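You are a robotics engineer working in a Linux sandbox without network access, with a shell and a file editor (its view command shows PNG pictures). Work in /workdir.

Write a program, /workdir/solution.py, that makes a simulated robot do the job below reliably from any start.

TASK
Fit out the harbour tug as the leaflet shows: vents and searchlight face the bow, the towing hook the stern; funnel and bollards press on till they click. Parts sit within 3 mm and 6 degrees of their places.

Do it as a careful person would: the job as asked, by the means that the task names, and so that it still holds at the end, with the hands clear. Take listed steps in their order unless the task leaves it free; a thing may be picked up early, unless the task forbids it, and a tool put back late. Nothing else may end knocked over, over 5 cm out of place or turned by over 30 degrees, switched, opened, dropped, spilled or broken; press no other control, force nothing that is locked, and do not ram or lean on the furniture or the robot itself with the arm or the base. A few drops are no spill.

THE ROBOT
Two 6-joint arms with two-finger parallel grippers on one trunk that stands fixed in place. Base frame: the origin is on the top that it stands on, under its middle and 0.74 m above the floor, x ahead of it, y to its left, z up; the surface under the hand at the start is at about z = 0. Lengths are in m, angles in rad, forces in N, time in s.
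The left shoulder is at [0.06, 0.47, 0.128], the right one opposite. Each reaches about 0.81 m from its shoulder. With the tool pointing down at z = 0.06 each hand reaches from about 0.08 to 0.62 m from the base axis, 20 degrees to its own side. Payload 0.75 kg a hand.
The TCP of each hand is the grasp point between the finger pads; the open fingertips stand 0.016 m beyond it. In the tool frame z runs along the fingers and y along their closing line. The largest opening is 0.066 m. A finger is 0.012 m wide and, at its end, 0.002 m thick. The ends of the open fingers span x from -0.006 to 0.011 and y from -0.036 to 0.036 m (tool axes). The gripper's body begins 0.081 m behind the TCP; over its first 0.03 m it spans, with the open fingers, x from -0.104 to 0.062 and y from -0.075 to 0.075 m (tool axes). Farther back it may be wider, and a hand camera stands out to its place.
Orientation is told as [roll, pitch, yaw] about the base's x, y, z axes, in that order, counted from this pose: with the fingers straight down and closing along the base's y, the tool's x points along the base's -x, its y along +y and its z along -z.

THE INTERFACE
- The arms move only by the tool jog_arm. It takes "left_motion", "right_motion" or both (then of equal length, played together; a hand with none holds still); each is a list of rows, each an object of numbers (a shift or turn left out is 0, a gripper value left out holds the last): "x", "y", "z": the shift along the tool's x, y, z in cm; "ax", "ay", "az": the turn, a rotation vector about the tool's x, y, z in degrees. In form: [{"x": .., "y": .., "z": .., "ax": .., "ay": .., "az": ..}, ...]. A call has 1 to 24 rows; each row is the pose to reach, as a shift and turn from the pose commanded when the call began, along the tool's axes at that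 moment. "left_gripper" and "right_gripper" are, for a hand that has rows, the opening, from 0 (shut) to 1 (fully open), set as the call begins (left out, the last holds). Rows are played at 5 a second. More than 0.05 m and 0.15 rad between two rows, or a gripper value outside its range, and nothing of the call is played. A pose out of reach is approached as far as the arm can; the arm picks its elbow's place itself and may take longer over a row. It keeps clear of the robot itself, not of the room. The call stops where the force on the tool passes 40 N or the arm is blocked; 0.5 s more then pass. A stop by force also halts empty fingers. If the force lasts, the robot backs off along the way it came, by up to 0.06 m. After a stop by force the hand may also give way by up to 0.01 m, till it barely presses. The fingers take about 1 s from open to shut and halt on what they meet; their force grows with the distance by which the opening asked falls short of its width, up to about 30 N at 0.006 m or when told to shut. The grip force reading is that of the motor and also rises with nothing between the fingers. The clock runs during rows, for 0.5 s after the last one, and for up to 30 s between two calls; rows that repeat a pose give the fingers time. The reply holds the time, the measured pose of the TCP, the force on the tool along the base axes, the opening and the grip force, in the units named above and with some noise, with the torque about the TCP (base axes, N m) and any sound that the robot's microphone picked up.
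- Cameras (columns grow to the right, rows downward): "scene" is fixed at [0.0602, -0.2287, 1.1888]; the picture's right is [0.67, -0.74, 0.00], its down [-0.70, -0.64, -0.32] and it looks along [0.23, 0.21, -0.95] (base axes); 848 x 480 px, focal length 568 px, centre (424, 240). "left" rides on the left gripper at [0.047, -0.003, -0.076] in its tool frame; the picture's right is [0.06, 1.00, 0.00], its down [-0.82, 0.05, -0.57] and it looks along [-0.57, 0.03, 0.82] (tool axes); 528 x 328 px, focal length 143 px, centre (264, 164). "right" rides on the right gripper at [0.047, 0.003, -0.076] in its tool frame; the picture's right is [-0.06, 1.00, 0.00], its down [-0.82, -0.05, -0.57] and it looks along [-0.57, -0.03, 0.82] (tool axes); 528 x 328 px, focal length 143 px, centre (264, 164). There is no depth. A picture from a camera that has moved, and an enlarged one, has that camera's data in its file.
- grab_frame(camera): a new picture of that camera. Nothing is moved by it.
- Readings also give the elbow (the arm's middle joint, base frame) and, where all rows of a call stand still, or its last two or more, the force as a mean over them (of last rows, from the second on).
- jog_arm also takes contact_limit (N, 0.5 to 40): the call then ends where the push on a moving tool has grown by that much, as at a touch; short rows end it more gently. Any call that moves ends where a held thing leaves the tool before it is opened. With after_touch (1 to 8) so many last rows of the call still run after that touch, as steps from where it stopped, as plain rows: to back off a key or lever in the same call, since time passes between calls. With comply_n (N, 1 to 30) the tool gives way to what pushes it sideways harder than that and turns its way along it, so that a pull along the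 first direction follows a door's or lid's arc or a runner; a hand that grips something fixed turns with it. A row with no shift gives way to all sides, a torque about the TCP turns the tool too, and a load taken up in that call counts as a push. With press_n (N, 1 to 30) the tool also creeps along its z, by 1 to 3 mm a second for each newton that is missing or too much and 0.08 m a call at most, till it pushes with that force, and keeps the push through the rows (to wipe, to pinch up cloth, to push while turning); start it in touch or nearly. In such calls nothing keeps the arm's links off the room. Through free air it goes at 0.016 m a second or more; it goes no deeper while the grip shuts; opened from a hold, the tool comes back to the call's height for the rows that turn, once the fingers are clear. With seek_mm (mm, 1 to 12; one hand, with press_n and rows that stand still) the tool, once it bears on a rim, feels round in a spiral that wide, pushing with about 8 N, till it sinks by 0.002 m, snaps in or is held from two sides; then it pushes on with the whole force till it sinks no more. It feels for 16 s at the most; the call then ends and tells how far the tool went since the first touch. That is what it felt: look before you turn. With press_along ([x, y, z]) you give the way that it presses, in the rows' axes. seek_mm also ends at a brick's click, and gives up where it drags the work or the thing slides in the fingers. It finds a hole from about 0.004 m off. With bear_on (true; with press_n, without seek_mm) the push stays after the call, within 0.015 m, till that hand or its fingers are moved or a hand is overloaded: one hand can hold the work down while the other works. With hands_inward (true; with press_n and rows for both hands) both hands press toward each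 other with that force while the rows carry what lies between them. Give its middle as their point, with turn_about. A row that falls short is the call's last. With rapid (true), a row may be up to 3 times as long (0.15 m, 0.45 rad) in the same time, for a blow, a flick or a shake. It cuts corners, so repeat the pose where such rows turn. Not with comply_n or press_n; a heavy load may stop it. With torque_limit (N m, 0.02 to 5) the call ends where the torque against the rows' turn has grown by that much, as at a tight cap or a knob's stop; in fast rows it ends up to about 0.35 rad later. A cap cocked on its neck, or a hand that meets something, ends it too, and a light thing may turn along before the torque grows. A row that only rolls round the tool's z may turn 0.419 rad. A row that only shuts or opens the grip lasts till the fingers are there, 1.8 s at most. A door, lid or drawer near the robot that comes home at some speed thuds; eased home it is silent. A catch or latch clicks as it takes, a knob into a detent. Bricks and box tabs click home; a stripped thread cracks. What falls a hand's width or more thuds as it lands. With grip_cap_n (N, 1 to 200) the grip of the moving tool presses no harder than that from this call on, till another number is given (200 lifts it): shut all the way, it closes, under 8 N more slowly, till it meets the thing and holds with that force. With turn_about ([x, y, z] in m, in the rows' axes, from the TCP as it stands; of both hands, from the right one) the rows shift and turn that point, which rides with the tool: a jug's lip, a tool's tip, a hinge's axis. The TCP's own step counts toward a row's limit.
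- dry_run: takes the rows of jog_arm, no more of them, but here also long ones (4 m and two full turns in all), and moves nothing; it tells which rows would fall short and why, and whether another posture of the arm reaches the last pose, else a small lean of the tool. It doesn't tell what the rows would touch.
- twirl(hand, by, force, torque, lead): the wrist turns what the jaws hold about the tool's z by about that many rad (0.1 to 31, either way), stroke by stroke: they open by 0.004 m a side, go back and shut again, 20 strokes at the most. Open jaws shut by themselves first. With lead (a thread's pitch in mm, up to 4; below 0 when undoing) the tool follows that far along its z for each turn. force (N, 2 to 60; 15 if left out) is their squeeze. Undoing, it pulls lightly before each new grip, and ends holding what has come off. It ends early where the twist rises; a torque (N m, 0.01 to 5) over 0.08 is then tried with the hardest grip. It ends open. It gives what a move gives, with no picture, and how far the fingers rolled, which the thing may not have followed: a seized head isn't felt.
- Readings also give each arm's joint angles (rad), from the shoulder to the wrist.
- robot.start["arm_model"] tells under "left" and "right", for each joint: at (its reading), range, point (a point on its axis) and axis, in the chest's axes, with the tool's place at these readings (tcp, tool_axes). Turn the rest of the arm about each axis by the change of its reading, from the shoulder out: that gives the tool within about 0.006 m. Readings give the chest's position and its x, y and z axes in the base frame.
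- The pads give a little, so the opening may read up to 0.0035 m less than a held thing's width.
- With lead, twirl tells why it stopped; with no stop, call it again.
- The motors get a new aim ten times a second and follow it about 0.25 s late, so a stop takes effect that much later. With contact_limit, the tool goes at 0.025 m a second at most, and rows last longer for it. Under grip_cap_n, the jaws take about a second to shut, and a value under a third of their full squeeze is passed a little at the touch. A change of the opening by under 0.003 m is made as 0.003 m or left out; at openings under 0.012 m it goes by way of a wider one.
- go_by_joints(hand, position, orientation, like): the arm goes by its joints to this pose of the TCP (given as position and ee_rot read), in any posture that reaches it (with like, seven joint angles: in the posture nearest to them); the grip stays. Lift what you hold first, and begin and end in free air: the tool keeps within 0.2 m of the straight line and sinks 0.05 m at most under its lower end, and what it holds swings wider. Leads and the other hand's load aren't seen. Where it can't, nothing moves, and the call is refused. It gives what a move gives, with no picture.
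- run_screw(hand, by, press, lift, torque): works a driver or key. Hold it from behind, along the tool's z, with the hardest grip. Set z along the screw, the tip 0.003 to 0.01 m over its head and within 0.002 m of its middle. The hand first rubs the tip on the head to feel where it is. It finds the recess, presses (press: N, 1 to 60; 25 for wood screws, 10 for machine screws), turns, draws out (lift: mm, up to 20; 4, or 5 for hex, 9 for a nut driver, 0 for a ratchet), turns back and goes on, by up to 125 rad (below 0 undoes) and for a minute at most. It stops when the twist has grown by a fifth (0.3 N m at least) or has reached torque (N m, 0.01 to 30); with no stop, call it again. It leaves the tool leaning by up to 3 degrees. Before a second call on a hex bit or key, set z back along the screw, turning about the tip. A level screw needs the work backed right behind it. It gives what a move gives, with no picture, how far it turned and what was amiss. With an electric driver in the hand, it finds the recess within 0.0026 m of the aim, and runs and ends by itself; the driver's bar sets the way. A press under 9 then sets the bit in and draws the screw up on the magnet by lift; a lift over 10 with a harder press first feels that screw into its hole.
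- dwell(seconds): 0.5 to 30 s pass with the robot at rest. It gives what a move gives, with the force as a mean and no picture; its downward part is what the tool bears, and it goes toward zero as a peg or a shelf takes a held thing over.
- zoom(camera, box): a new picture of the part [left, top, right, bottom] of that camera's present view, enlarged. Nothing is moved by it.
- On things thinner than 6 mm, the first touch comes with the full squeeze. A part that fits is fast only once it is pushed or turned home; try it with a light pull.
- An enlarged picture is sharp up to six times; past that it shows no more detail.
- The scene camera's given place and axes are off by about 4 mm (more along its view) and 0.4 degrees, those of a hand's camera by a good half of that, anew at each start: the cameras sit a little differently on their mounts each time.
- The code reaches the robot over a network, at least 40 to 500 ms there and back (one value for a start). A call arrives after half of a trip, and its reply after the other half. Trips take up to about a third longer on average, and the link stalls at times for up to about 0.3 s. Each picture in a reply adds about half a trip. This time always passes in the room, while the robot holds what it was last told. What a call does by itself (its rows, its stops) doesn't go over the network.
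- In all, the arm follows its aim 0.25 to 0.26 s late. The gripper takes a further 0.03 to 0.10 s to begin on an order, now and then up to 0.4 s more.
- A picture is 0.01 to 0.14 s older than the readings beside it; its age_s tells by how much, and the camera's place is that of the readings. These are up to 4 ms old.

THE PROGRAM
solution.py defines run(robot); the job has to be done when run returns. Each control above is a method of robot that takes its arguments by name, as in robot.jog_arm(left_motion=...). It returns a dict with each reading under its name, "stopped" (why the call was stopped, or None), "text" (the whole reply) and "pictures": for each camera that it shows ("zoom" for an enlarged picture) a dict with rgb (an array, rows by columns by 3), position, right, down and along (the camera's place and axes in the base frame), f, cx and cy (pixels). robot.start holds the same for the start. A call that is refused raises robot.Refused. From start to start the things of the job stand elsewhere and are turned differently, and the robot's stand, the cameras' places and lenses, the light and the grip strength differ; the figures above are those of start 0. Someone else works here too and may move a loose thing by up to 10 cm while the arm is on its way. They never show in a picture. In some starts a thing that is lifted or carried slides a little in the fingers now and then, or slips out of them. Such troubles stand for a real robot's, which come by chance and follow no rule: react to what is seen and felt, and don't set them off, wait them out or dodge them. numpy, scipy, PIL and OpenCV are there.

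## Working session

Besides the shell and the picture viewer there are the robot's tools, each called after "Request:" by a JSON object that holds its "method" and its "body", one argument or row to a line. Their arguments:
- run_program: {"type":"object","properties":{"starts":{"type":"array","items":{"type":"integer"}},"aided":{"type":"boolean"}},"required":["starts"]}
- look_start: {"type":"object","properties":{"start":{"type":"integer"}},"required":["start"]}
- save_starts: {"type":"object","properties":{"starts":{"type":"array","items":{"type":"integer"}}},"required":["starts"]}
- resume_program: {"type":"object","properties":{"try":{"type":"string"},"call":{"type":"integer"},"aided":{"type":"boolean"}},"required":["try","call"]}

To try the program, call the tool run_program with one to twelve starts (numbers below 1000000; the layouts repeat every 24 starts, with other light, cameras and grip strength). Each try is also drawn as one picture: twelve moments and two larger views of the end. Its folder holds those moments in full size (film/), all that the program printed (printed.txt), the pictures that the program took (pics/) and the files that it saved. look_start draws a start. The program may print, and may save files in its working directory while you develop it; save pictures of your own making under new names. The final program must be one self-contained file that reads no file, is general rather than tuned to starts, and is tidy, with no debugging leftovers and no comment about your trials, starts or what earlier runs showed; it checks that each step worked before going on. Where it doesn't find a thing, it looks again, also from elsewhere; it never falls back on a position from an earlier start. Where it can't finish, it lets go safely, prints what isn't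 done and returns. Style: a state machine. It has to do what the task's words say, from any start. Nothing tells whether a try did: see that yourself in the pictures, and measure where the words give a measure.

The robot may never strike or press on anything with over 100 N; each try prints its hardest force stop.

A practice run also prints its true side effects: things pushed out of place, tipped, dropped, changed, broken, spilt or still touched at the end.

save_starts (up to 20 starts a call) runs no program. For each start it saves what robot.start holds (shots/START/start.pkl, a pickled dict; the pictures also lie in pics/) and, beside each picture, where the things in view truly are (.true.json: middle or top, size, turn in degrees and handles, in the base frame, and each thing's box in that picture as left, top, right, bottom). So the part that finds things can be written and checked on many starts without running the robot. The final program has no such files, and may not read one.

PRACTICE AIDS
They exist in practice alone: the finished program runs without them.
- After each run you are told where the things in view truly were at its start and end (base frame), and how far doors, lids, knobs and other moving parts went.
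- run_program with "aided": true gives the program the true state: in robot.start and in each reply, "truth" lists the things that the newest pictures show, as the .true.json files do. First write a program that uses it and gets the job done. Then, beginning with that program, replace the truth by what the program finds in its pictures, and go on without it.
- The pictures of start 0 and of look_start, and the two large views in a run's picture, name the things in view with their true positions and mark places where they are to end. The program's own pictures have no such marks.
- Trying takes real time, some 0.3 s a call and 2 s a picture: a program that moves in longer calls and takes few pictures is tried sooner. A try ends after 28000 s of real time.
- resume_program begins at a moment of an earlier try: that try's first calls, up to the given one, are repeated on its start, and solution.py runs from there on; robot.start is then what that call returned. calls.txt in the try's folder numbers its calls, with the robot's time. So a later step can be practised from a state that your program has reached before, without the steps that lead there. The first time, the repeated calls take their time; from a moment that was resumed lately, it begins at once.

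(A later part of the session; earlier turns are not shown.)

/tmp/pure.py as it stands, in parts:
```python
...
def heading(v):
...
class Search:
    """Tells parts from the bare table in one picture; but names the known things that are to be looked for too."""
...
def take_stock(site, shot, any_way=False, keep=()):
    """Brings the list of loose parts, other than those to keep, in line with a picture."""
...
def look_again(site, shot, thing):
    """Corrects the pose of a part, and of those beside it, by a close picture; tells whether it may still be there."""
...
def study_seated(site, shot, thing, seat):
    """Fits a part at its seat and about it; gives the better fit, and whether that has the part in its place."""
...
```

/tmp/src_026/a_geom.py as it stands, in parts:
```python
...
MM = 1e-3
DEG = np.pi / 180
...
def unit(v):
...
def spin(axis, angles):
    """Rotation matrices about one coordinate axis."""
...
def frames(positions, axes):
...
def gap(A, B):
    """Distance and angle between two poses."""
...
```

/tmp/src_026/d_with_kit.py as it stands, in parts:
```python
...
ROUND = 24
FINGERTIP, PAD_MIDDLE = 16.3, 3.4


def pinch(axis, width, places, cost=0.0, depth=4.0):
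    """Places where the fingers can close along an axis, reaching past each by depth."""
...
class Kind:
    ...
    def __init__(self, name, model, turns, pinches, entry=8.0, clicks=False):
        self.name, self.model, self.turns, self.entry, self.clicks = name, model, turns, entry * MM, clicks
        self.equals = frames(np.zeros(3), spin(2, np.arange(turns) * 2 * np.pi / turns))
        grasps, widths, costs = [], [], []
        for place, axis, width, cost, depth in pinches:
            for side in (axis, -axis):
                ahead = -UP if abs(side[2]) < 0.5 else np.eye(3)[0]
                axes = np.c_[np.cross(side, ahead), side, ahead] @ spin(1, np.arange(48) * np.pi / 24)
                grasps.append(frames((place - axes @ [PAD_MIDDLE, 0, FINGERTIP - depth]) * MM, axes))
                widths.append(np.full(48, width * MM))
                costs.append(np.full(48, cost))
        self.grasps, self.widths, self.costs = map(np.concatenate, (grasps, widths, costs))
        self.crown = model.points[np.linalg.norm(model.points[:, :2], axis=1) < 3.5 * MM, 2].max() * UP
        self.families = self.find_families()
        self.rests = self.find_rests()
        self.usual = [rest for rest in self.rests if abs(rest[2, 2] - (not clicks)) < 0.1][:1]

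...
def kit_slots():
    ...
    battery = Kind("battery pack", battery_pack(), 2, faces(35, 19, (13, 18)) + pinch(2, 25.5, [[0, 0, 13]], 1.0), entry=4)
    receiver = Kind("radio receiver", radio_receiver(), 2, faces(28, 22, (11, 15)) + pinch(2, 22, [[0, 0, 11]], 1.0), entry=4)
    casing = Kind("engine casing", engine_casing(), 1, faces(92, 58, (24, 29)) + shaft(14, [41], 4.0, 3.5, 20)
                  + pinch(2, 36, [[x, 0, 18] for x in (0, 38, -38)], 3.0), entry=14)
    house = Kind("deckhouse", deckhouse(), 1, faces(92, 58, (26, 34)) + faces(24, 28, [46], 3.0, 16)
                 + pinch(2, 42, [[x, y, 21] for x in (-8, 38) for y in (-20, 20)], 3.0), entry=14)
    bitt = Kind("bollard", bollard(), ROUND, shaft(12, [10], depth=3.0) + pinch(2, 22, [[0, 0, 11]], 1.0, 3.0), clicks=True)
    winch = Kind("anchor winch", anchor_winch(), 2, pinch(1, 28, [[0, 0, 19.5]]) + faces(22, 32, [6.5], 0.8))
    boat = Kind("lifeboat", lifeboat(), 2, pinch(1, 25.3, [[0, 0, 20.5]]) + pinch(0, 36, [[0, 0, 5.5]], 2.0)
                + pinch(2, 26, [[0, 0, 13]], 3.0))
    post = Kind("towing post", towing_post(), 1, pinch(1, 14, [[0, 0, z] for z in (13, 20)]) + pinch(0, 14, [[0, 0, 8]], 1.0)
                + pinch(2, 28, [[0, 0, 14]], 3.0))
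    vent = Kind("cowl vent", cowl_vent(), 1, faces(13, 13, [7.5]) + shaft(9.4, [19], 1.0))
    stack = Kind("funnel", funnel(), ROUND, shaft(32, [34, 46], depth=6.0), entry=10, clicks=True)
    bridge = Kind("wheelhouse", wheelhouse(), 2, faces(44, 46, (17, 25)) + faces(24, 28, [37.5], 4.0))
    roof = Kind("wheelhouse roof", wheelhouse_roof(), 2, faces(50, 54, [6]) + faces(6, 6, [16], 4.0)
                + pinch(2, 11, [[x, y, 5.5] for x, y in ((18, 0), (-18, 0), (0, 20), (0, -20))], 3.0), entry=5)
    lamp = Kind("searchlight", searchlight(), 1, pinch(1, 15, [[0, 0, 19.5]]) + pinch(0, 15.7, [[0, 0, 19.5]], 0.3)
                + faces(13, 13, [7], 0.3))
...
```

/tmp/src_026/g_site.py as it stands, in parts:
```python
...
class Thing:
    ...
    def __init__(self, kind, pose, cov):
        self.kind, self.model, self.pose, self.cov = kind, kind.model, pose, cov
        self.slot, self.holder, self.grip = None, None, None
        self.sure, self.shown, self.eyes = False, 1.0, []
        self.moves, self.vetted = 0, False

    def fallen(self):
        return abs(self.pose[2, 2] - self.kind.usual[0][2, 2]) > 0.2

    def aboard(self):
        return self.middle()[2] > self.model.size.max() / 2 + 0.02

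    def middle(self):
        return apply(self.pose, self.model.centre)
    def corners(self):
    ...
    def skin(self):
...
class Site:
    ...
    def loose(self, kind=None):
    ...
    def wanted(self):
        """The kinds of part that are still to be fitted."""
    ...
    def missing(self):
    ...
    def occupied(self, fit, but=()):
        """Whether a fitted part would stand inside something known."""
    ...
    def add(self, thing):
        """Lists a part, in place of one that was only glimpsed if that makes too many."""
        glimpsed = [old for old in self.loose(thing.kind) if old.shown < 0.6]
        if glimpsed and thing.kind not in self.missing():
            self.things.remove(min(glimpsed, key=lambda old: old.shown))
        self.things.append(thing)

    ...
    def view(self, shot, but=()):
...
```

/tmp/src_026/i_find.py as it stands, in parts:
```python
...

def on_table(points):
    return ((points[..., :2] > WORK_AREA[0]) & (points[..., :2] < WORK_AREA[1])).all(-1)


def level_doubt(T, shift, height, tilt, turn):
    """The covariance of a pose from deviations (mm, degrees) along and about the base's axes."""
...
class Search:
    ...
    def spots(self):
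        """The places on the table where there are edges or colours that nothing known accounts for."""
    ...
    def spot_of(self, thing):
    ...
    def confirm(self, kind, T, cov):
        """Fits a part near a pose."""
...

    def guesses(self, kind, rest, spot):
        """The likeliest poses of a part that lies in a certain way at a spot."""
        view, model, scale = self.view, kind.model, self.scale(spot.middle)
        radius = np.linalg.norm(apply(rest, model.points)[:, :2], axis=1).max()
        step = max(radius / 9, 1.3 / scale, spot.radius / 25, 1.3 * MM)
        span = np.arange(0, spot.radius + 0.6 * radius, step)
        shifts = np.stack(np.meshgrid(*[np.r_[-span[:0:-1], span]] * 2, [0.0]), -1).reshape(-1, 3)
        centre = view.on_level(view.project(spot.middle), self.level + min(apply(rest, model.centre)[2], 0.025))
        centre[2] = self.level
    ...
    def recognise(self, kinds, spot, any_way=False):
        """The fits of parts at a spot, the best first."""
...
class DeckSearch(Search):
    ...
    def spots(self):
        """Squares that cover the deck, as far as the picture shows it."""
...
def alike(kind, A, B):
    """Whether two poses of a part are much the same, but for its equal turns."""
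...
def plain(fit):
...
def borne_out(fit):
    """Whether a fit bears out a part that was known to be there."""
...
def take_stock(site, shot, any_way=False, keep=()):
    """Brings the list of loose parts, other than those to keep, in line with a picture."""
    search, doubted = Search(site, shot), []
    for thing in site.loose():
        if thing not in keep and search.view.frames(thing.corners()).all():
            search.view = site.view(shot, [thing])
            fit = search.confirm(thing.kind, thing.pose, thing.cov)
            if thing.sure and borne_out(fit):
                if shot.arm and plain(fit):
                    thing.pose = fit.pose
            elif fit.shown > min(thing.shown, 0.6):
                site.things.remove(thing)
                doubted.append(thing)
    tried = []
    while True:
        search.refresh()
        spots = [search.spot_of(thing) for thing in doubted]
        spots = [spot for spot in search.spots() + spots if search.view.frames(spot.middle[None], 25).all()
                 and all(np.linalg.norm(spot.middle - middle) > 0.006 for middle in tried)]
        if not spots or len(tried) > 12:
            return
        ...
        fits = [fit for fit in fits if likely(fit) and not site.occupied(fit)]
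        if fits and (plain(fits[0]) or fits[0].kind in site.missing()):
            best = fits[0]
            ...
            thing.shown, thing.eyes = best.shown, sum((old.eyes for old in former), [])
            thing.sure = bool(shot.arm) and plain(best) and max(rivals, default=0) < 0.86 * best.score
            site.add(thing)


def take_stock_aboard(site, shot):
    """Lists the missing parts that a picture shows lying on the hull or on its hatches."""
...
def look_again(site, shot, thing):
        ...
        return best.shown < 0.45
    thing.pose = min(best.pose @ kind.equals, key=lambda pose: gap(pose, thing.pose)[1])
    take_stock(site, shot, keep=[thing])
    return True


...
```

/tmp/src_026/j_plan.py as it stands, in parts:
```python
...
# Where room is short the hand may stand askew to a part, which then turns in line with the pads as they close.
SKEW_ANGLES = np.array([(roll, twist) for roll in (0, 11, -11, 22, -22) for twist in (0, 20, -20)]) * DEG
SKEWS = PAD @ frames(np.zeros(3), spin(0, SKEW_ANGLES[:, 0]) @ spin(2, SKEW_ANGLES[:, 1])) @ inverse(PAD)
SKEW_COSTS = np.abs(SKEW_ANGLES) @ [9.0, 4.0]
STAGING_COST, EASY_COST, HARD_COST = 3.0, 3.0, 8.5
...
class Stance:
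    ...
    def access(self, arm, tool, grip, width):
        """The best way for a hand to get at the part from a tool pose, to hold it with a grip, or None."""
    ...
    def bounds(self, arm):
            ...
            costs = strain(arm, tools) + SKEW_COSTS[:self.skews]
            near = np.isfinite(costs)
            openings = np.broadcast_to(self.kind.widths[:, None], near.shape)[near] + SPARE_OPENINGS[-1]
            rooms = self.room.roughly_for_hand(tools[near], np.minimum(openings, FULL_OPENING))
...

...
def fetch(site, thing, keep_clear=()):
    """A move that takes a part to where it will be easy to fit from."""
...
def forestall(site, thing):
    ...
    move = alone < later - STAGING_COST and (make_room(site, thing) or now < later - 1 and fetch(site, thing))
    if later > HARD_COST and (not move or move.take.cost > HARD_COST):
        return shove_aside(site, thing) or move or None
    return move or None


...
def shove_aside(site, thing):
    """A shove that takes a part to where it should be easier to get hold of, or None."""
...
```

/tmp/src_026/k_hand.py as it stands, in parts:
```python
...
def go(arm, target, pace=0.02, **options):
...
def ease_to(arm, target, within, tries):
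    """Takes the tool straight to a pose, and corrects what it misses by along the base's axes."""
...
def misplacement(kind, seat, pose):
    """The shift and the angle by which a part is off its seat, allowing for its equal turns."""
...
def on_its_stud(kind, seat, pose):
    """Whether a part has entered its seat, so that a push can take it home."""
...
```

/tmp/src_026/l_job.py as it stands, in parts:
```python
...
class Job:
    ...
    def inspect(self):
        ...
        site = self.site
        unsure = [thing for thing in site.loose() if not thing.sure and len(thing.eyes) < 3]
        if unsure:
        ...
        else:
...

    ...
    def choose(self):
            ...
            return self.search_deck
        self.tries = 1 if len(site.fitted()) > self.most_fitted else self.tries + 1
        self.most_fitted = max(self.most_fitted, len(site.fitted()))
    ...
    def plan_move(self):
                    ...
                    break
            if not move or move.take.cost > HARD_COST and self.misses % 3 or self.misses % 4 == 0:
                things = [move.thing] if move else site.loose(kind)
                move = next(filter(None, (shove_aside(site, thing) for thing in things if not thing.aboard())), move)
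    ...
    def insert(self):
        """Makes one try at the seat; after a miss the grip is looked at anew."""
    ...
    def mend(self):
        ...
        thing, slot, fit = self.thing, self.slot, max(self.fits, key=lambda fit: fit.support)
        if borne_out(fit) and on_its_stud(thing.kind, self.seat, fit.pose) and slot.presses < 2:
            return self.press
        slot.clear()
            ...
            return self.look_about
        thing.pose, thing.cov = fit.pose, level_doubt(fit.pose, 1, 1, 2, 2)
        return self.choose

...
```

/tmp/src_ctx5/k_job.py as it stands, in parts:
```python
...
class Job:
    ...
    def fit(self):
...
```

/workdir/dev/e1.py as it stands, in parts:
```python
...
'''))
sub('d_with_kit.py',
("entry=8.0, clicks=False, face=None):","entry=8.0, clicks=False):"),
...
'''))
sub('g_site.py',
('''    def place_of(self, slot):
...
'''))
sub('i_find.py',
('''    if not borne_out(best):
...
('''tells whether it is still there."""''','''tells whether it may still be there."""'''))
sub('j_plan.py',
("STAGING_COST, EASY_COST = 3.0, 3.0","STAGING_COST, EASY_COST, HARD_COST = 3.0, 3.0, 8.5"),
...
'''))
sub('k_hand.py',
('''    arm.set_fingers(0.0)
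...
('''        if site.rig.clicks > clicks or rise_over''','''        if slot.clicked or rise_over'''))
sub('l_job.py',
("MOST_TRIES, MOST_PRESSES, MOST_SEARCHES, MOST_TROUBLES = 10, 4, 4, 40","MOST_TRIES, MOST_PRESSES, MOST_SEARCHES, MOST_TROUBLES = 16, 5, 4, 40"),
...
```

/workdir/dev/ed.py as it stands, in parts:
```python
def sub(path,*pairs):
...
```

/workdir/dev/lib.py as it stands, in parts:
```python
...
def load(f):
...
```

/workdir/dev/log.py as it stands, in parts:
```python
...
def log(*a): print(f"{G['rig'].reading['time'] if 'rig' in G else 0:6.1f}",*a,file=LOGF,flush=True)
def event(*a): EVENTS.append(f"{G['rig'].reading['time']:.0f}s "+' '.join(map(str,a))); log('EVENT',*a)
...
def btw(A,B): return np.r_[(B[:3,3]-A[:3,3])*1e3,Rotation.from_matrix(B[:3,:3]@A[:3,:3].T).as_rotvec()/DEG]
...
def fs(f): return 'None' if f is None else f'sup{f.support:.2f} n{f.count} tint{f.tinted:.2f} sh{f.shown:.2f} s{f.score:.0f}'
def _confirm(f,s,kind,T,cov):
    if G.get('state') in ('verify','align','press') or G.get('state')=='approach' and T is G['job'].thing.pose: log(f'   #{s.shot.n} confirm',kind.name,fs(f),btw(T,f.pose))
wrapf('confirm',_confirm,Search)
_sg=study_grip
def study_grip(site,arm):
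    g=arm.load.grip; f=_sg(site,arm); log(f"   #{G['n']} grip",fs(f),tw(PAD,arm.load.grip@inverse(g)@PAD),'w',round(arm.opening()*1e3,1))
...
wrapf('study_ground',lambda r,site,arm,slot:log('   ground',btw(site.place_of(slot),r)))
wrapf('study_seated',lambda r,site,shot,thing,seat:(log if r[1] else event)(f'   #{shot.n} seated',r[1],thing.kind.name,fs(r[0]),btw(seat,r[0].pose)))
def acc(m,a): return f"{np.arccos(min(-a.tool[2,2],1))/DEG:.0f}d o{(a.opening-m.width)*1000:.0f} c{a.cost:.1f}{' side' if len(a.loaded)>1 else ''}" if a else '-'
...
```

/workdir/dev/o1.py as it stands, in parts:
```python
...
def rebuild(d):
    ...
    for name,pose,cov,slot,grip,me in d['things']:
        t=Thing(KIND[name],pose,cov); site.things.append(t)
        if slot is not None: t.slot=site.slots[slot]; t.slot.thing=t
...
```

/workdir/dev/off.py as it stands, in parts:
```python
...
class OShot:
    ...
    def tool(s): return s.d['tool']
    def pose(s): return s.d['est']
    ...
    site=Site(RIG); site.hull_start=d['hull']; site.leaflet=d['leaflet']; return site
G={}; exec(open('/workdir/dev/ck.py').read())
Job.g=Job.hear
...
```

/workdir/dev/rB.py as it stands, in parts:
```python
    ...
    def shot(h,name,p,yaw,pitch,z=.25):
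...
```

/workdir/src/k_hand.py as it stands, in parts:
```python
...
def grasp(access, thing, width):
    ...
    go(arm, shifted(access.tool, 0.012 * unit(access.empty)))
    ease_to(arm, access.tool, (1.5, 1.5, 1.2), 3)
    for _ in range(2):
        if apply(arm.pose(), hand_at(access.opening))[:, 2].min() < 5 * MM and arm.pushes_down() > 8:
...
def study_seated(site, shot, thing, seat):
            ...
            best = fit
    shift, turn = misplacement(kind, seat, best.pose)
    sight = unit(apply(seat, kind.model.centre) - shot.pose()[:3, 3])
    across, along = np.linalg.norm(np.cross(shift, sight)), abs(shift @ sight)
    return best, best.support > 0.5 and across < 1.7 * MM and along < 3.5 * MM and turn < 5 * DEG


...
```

```bash
cd /workdir; cat > /tmp/e2.py <<'EOF'
import sys; sys.path.insert(0,'/workdir/dev')
from ed import *
sub('d_with_kit.py',
 ("""        grasps, widths, costs = [], [], []
        for place""","""        self.facings = frames(np.zeros(3), spin(2, np.arange(max(4 // turns, 1)) * np.pi / 2))
        grasps, widths, costs = [], [], []
        for place"""),
 ("""FINGERTIP, PAD_MIDDLE = 16.3, 3.4
""","""FINGERTIP, PAD_MIDDLE = 16.3, 3.4
# The cost of a pinch that is good enough to fetch a part out of a corner, but not to fit it.
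MAKESHIFT = 5.0
"""),
 ("""                + pinch(2, 26, [[0, 0, 13]], 3.0))
    post""","""                + pinch(2, 26, [[0, 0, 13]], 3.0) + pinch(0, 56, [[0, 0, 22]], MAKESHIFT))
    post"""))
sub('g_site.py',
 ("""        self.moves, self.vetted = 0, False

""","""        self.moves, self.vetted = 0, False
        self.votes = np.zeros(len(kind.facings))

    def face_as_seen(self):
        \"\"\"Turns the pose to the facing for which the pictures have given most votes.\"\"\"
        best = self.votes.argmax()
        self.pose, self.votes = self.pose @ self.kind.facings[best], np.roll(self.votes, -best)

"""),
 ("""        \"\"\"Lists a part, in place of one that was only glimpsed if that makes too many.\"\"\"
        glimpsed = [old for old in self.loose(thing.kind) if old.shown < 0.6]
        if glimpsed and thing.kind not in self.missing():
            self.things.remove(min(glimpsed, key=lambda old: old.shown))
""","""        \"\"\"Lists a part; if that makes too many, in place of one that was only glimpsed or is listed hard by.\"\"\"
        stale = [old for old in self.loose(thing.kind) if old.shown < 0.6 or np.linalg.norm(old.middle() - thing.middle()) < 0.03]
        if stale and thing.kind not in self.missing():
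            self.things.remove(min(stale, key=lambda old: old.shown))
"""))
sub('i_find.py',
 ("""    def guesses(self, kind, rest, spot):""","""    def vote(self, thing, T, cov):
        \"\"\"Adds how well the picture bears out each facing of a part that stands at about a pose.\"\"\"
        if len(thing.votes) > 1 and T[2, 2] > 0.95:
            thing.votes += [self.confirm(thing.kind, T @ facing, cov).score for facing in thing.kind.facings]

    def guesses(self, kind, rest, spot):"""),
 ("""search.view.frames(thing.corners()).all():""","""search.view.frames(thing.skin()).mean() > 0.95:"""),
 ("""            thing.sure = bool(shot.arm) and plain(best) and max(rivals, default=0) < 0.86 * best.score
            site.add(thing)
""","""            thing.sure = bool(shot.arm) and plain(best) and max(rivals, default=0) < 0.86 * best.score
            thing.votes[0] = SURE_VOTES * thing.sure
            unmoved = [old for old in former if old.sure and np.linalg.norm(old.middle() - thing.middle()) < 4 * MM]
            site.add(unmoved[0] if unmoved and not thing.sure else thing)
"""),
 ("""

def on_table(points):""","""SURE_VOTES = 8.0


def on_table(points):"""),
 ("""    thing.pose = min(best.pose @ kind.equals, key=lambda pose: gap(pose, thing.pose)[1])
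    take_stock""","""    thing.votes *= alike(kind, best.pose, thing.pose)
    thing.pose = min(best.pose @ kind.equals, key=lambda pose: gap(pose, thing.pose)[1])
    search.vote(thing, thing.pose, thing.cov)
    if thing.votes.argmax():
        thing.face_as_seen()
        thing.pose = search.confirm(kind, thing.pose, thing.cov).pose
    take_stock"""))
sub('k_hand.py',
 ("""    ease_to(arm, access.tool, (1.5, 1.5, 1.2), 3)
""","""    go(arm, access.tool, 0.012)
    short = arm.pose()[:3, 3] - access.tool[:3, 3]
    if short @ unit(access.empty) > 7 * MM:
        return False
    if (np.abs(short) > [1.5 * MM, 1.5 * MM, 1.2 * MM]).any():
        ease_to(arm, access.tool, (1.5, 1.5, 1.2), 2)
"""),
 ("""    shift, turn = misplacement(kind, seat, best.pose)
    sight""","""    search.vote(thing, seat, level_doubt(seat, 1, 0.5, 1, 2))
    shift, turn = misplacement(kind, seat, best.pose)
    sight"""),
 ("""    return best, best.support > 0.5 and across < 1.7 * MM and along < 3.5 * MM and turn < 5 * DEG
""","""    near = across < np.clip(0.3 * kind.entry, 1.7 * MM, 2.4 * MM) and along < 3.5 * MM and turn < 5 * DEG
    return best, best.support > 0.5 and near and thing.votes.argmax() == 0
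"""))
sub('l_job.py',
 ("""        if borne_out(fit) and on_its_stud(thing.kind, self.seat, fit.pose) and slot.presses < 2:
""","""        if borne_out(fit) and on_its_stud(thing.kind, self.seat, fit.pose) and slot.presses < 2 and thing.votes.argmax() == 0:
"""),
 ("""        thing.pose, thing.cov = fit.pose, level_doubt(fit.pose, 1, 1, 2, 2)
""","""        thing.pose = fit.pose
        thing.face_as_seen()
        thing.cov = level_doubt(thing.pose, 1, 1, 2, 2)
"""),
 ("""        self.tries = 1 if len""","""        if any(thing.wants_a_look() for thing in site.loose(slot.kind)):
            return self.inspect
        self.tries = 1 if len"""),
 ("""if not thing.sure and len(thing.eyes) < 3]""","""if thing.wants_a_look()]"""),
 ("""            if not move or move.take.cost > HARD_COST and self.misses % 3 or self.misses % 4 == 0:
""","""            if not move or self.misses % 4 == 0:
"""))
sub('g_site.py',("""    def fallen(self):""","""    def wants_a_look(self):
        return not self.sure and len(self.eyes) < 3

    def fallen(self):"""))
sub('j_plan.py',
 ("""for roll in (0, 11, -11, 22, -22) for twist in (0, 20, -20)]) * DEG""","""for roll in (0, 8, -8, 16, -16, 24, -24) for twist in (0, 14, -14, 28, -28)]) * DEG"""),
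 ("""SKEW_COSTS = np.abs(SKEW_ANGLES) @ [9.0, 4.0]""","""SKEW_COSTS = np.abs(SKEW_ANGLES) @ [9.0, 4.0] + np.maximum(np.abs(SKEW_ANGLES) - 20 * DEG, 0) @ [12.0, 12.0]"""),
 ("""            near = np.isfinite(costs)
            openings = np.broadcast""","""            costs[self.seated & (self.kind.costs >= MAKESHIFT)] = np.inf
            near = np.isfinite(costs)
            openings = np.broadcast"""),
 ("""    if later > HARD_COST and (not move or move.take.cost > HARD_COST):
        return shove_aside(site, thing) or move or None
    return move or None
""","""    return move or later > HARD_COST and (fetch(site, thing) or shove_aside(site, thing)) or None
"""))
EOF
python3 /tmp/e2.py; grep -n "costs >= \|, 5.0\|4.0" src/d_with_kit.py | head; time python3 dev/h1.py
```

```text
18:def pinch(axis, width, places, cost=0.0, depth=4.0):
33:def shaft(diameter, heights, cost=0.0, depth=4.0, x=0.0):
110:    casing = Kind("engine casing", engine_casing(), 1, faces(92, 58, (24, 29)) + shaft(14, [41], 4.0, 3.5, 20)
122:    bridge = Kind("wheelhouse", wheelhouse(), 2, faces(44, 46, (17, 25)) + faces(24, 28, [37.5], 4.0))
123:    roof = Kind("wheelhouse roof", wheelhouse_roof(), 2, faces(50, 54, [6]) + faces(6, 6, [16], 4.0)
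1 cowl vent c4.0 l w9 lean23 sk14 at [100. 350.] hull [-289. -272.]
1 radio receiver c4.5 l w28 lean39 sk8 at [287. 102.] hull [-42. -84.]
1 towing post c5.8 r w14 lean17 sk29 at [496. -15.] hull [ 74. 126.]
2 deckhouse c5.4 l w58 lean17 sk8 at [496.   7.] hull [ 53. 123.]
3 bollard c4.7 r w12 lean37 sk0 at [ 329. -151.] hull [210. -42.]
3 lifeboat c6.5 l w56 lean22 sk14 at [ 89. 340.] hull [-282. -280.]
4 cowl vent c4.1 l w13 lean11 sk8 at [470.  55.] hull [-93. 100.]
6 towing post c8.0 r w14 lean32 sk24 at [ 238. -123.] hull [129. -80.]
8 bollard c5.9 l w12 lean17 sk14 at [461.  40.] hull [-28.  95.]
9 bollard c6.6 l w12 lean33 sk0 at [463.  30.] hull [-21.  95.]
12 drive motor c9.1 r w21 lean27 sk32 at [467.  -0.] hull [-39. 102.]
12 bollard c5.2 r w22 lean38 sk0 at [285. -96.] hull [ 56. -81.]
13 funnel c5.1 l w32 lean30 sk0 at [286.   9.] hull [-147.  -83.]
13 bollard c10.5 l w12 lean53 sk16 at [449. -23.] hull [-115.   80.]
14 bollard c12.4 l w12 lean45 sk16 at [460.  18.] hull [-56.  90.]
18 lifeboat c6.5 l w56 lean23 sk14 at [ 57. 334.] hull [-276. -314.]
18 bollard c5.9 l w12 lean45 sk0 at [466.  76.] hull [-19.  95.]
19 lifeboat c4.5 r w25 lean17 sk16 at [495.  -9.] hull [-33. 121.]
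20 cowl vent c4.2 l w13 lean23 sk0 at [330. 265.] hull [-207.  -40.]
21 bollard c6.4 l w12 lean53 sk0 at [307. 230.] hull [-174.  -63.]
21 bollard c5.6 r w22 lean52 sk0 at [288.   1.] hull [ 55. -81.]
22 cowl vent c4.9 l w13 lean38 sk0 at [293. 111.] hull [-101.  -77.]
22 bollard c5.6 r w12 lean53 sk0 at [ 325. -191.] hull [201. -45.]
22 bollard c11.7 r w12 lean22 sk29 at [466. -42.] hull [53. 97.]
23 towing post c7.7 l w14 lean46 sk8 at [461.  89.] hull [18. 92.]
23 wheelhouse roof c4.7 r w54 lean30 sk0 at [489. -12.] hull [119. 120.]
23 lifeboat c6.4 l w56 lean15 sk14 at [455. 165.] hull [-58.  86.]
real	1m43.691s
user	3m18.890s
sys	0m4.970s
```

```bash
cd /workdir; python3 - <<'EOF'
import sys; sys.path.insert(0,'/workdir/dev')
from ed import *
sub('d_with_kit.py',("pinch(1, 25.3, [[0, 0, 20.5]]) +","pinch(1, 25.3, [[0, 0, 20.5]], depth=7.0) +"))
s=open('/workdir/dev/log.py').read()
s=s.replace("""thing.kind.name,fs(r[0]),btw(seat,r[0].pose)))""","""thing.kind.name,fs(r[0]),btw(seat,r[0].pose),'v',(thing.votes-thing.votes[0]).round()[1:]))""")
s=s.replace("""    if G.get('state') in ('verify','align','press') or""","""    if G.get('voting'): return
    if G.get('state') in ('verify','align','press') or""")
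s=s.replace("""_sg=study_grip
""","""_vote=Search.vote
def vote(s,thing,T,cov):
    G['voting']=1; _vote(s,thing,T,cov); G['voting']=0
    if thing.votes.argmax(): event(f'   #{s.shot.n} FACING',thing.kind.name,(thing.votes-thing.votes[0]).round())
Search.vote=vote
_sg=study_grip
""")
open('/workdir/dev/log.py','w').write(s)
EOF
cat > dev/o6.py <<'EOF'
from o1 import *
d=load('runs/026_start21/d/055_inspect.pkl'); site,t=rebuild(d); m=site.loose(KIND['mast'])[0]; print(heading(m.pose[:3,0])/DEG)
take_stock(site,OShot(d)); print([(t.sure,heading(t.pose[:3,0])/DEG,t.votes) for t in site.loose(KIND['mast'])])
for n in (329,397):
    d=load(glob.glob(f'runs/026_start18/d/{n}_*.pkl')[0]); site,t=rebuild(d); a=heading(t.pose[:3,0])/DEG; print(look_again(site,OShot(d),t),a,heading(t.pose[:3,0])/DEG,t.votes)
d=load(glob.glob(f'runs/026_start18/d/411_*.pkl')[0]); site,t=rebuild(d); print(study_seated(site,OShot(d),t,d['seat'])[1],t.votes)
d=load(glob.glob(f'runs/026_start18/d/283_*.pkl')[0]); site,t=rebuild(d); t=site.loose(KIND['searchlight'])[0]
for x in site.loose(): x.sure=True
print(heading(t.pose[:3,0])/DEG); take_stock(site,OShot(d)); print([(t.sure,heading(t.pose[:3,0])/DEG) for t in site.loose(KIND['searchlight'])])
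EOF
python3 dev/o6.py; cat src/[a-y]_*.py > /tmp/pure.py; python3 dev/names.py /tmp/pure.py; dev/mk.sh dev/log.py dev/rE.py; rm -f dev/STOP; rm -rf /tmp/src_027; cp -r src /tmp/src_027; df -h /workdir | tail -1
```

```text
55.6712519764254
[]
True 103.85941255870362 -74.80140417717305 [63.6765 35.5243 57.6433 36.7851]
True -89.98184903701997 90.39610045661746 [111.7349  36.4494  92.3269  31.2861]
False [ 90.923   19.2781 108.2357  21.7351]
-75.43299454765517
[(True, np.float64(-75.43299454765517))]
attrs never read []
long lines []
/dev/vda        252G  8.0G   74G  10% /
```

```bash
cd /workdir; cat > dev/o7.py <<'EOF'
from o1 import *
for n in (55,57,59):
    d=load(f'runs/026_start21/d/0{n}_inspect.pkl'); site,t=rebuild(d); m=site.loose(KIND['mast'])[0]; sh=OShot(d)
    s=Search(site,sh,[m]); f=s.confirm(m.kind,m.pose,m.cov); print(n,'framed',s.view.frames(m.skin()).mean(),f.support,f.shown,f.score)
    site.things.remove(m); s=Search(site,sh)
    for sp in s.spots()+[s.spot_of(m)]:
        fits=s.recognise([m.kind],sp); print('  ',(sp.middle*1e3).round(),round(sp.radius*1e3),s.view.frames(sp.middle[None],25),[(round(f.score),round(f.support,2),round(f.tinted,2),round(f.shown,2),round(heading(f.pose[:3,0])/DEG),site.occupied(f)) for f in fits])
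EOF
python3 dev/o7.py
```

```text
55 framed 1.0 0.42546395457242847 1.0 34.84640754947873
   [522.  65.  12.] 35 [ True] [(134, np.float64(0.64), np.float32(0.79), np.float64(1.0), 148, np.False_)]
   [526.  72.  12.] 28 [ True] [(136, np.float64(0.64), np.float32(0.79), np.float64(1.0), 148, np.False_)]
57 framed 1.0 0.4846296789761301 1.0 121.06486707391971
   [539.  77.  12.] 33 [ True] [(183, np.float64(0.56), np.float32(0.85), np.float64(1.0), 146, np.False_), (94, np.float64(0.41), np.float32(0.78), np.float64(1.0), 123, np.False_)]
   [535.  79.  12.] 33 [ True] [(184, np.float64(0.56), np.float32(0.85), np.float64(1.0), 146, np.False_), (98, np.float64(0.41), np.float32(0.79), np.float64(1.0), 126, np.False_)]
59 framed 0.8833333333333333 0.6651052585915814 0.9036144578313253 160.536394514293
   [537.  72.  12.] 31 [ True] [(205, np.float64(0.69), np.float32(0.8), np.float64(0.91), 145, np.False_), (163, np.float64(0.67), np.float32(0.83), np.float64(0.89), 56, np.False_), (116, np.float64(0.43), np.float32(0.77), np.float64(0.89), 11, np.False_), (114, np.float64(0.48), np.float32(0.73), np.float64(0.96), 162, np.False_)]
   [538.  69.  12.] 41 [ True] [(165, np.float64(0.56), np.float32(0.8), np.float64(0.91), 144, np.False_), (164, np.float64(0.67), np.float32(0.84), np.float64(0.89), 56, np.False_), (163, np.float64(0.67), np.float32(0.83), np.float64(0.9), 56, np.False_)]
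```

```bash
cd /workdir; cat > dev/o7.py <<'EOF'
from o1 import *
d=load(f'runs/026_start21/d/055_inspect.pkl'); site,t=rebuild(d); m=site.loose(KIND['mast'])[0]; sh=OShot(d)
old=list(site.things); take_stock(site,sh); print([t.kind.name for t in old if t not in site.things],[(t.kind.name,t.middle()) for t in site.things if t not in old])
s=Search(site,sh)
for sp in s.spots()+[s.spot_of(m)]:
    fits=s.recognise(site.wanted(),sp); print('  ',(sp.middle*1e3).round(),round(sp.radius*1e3),[(f.kind.name,round(f.score),round(f.support,2),round(float(f.tinted),2),round(f.shown,2)) for f in fits[:3]])
EOF
python3 dev/o7.py; grep -n "def take_stock(" -A38 src/i_find.py | head -20
```

```text
['mast'] [('mast', array([0.5267, 0.0752, 0.0663]))]
   [526.  72.  12.] 28 []
237:def take_stock(site, shot, any_way=False, keep=()):
238-    """Brings the list of loose parts, other than those to keep, in line with a picture."""
239-    search, doubted = Search(site, shot), []
240-    for thing in site.loose():
241-        if thing not in keep and search.view.frames(thing.skin()).mean() > 0.95:
242-            search.view = site.view(shot, [thing])
243-            fit = search.confirm(thing.kind, thing.pose, thing.cov)
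244-            if thing.sure and borne_out(fit):
245-                if shot.arm and plain(fit):
246-                    thing.pose = fit.pose
247-            elif fit.shown > min(thing.shown, 0.6):
248-                site.things.remove(thing)
249-                doubted.append(thing)
250-    tried = []
251-    while True:
252-        search.refresh()
253-        spots = [search.spot_of(thing) for thing in doubted]
254-        spots = [spot for spot in search.spots() + spots if search.view.frames(spot.middle[None], 25).all()
255-                 and all(np.linalg.norm(spot.middle - middle) > 0.006 for middle in tried)]
256-        if not spots or len(tried) > 12:
```

```bash
cd /workdir; sed -i 's/t=Thing(KIND\[name\],pose,cov)/t=Thing({s.kind.name:s.kind for s in site.slots}[name],pose,cov)/' dev/o1.py
```

```text
(no output)
```

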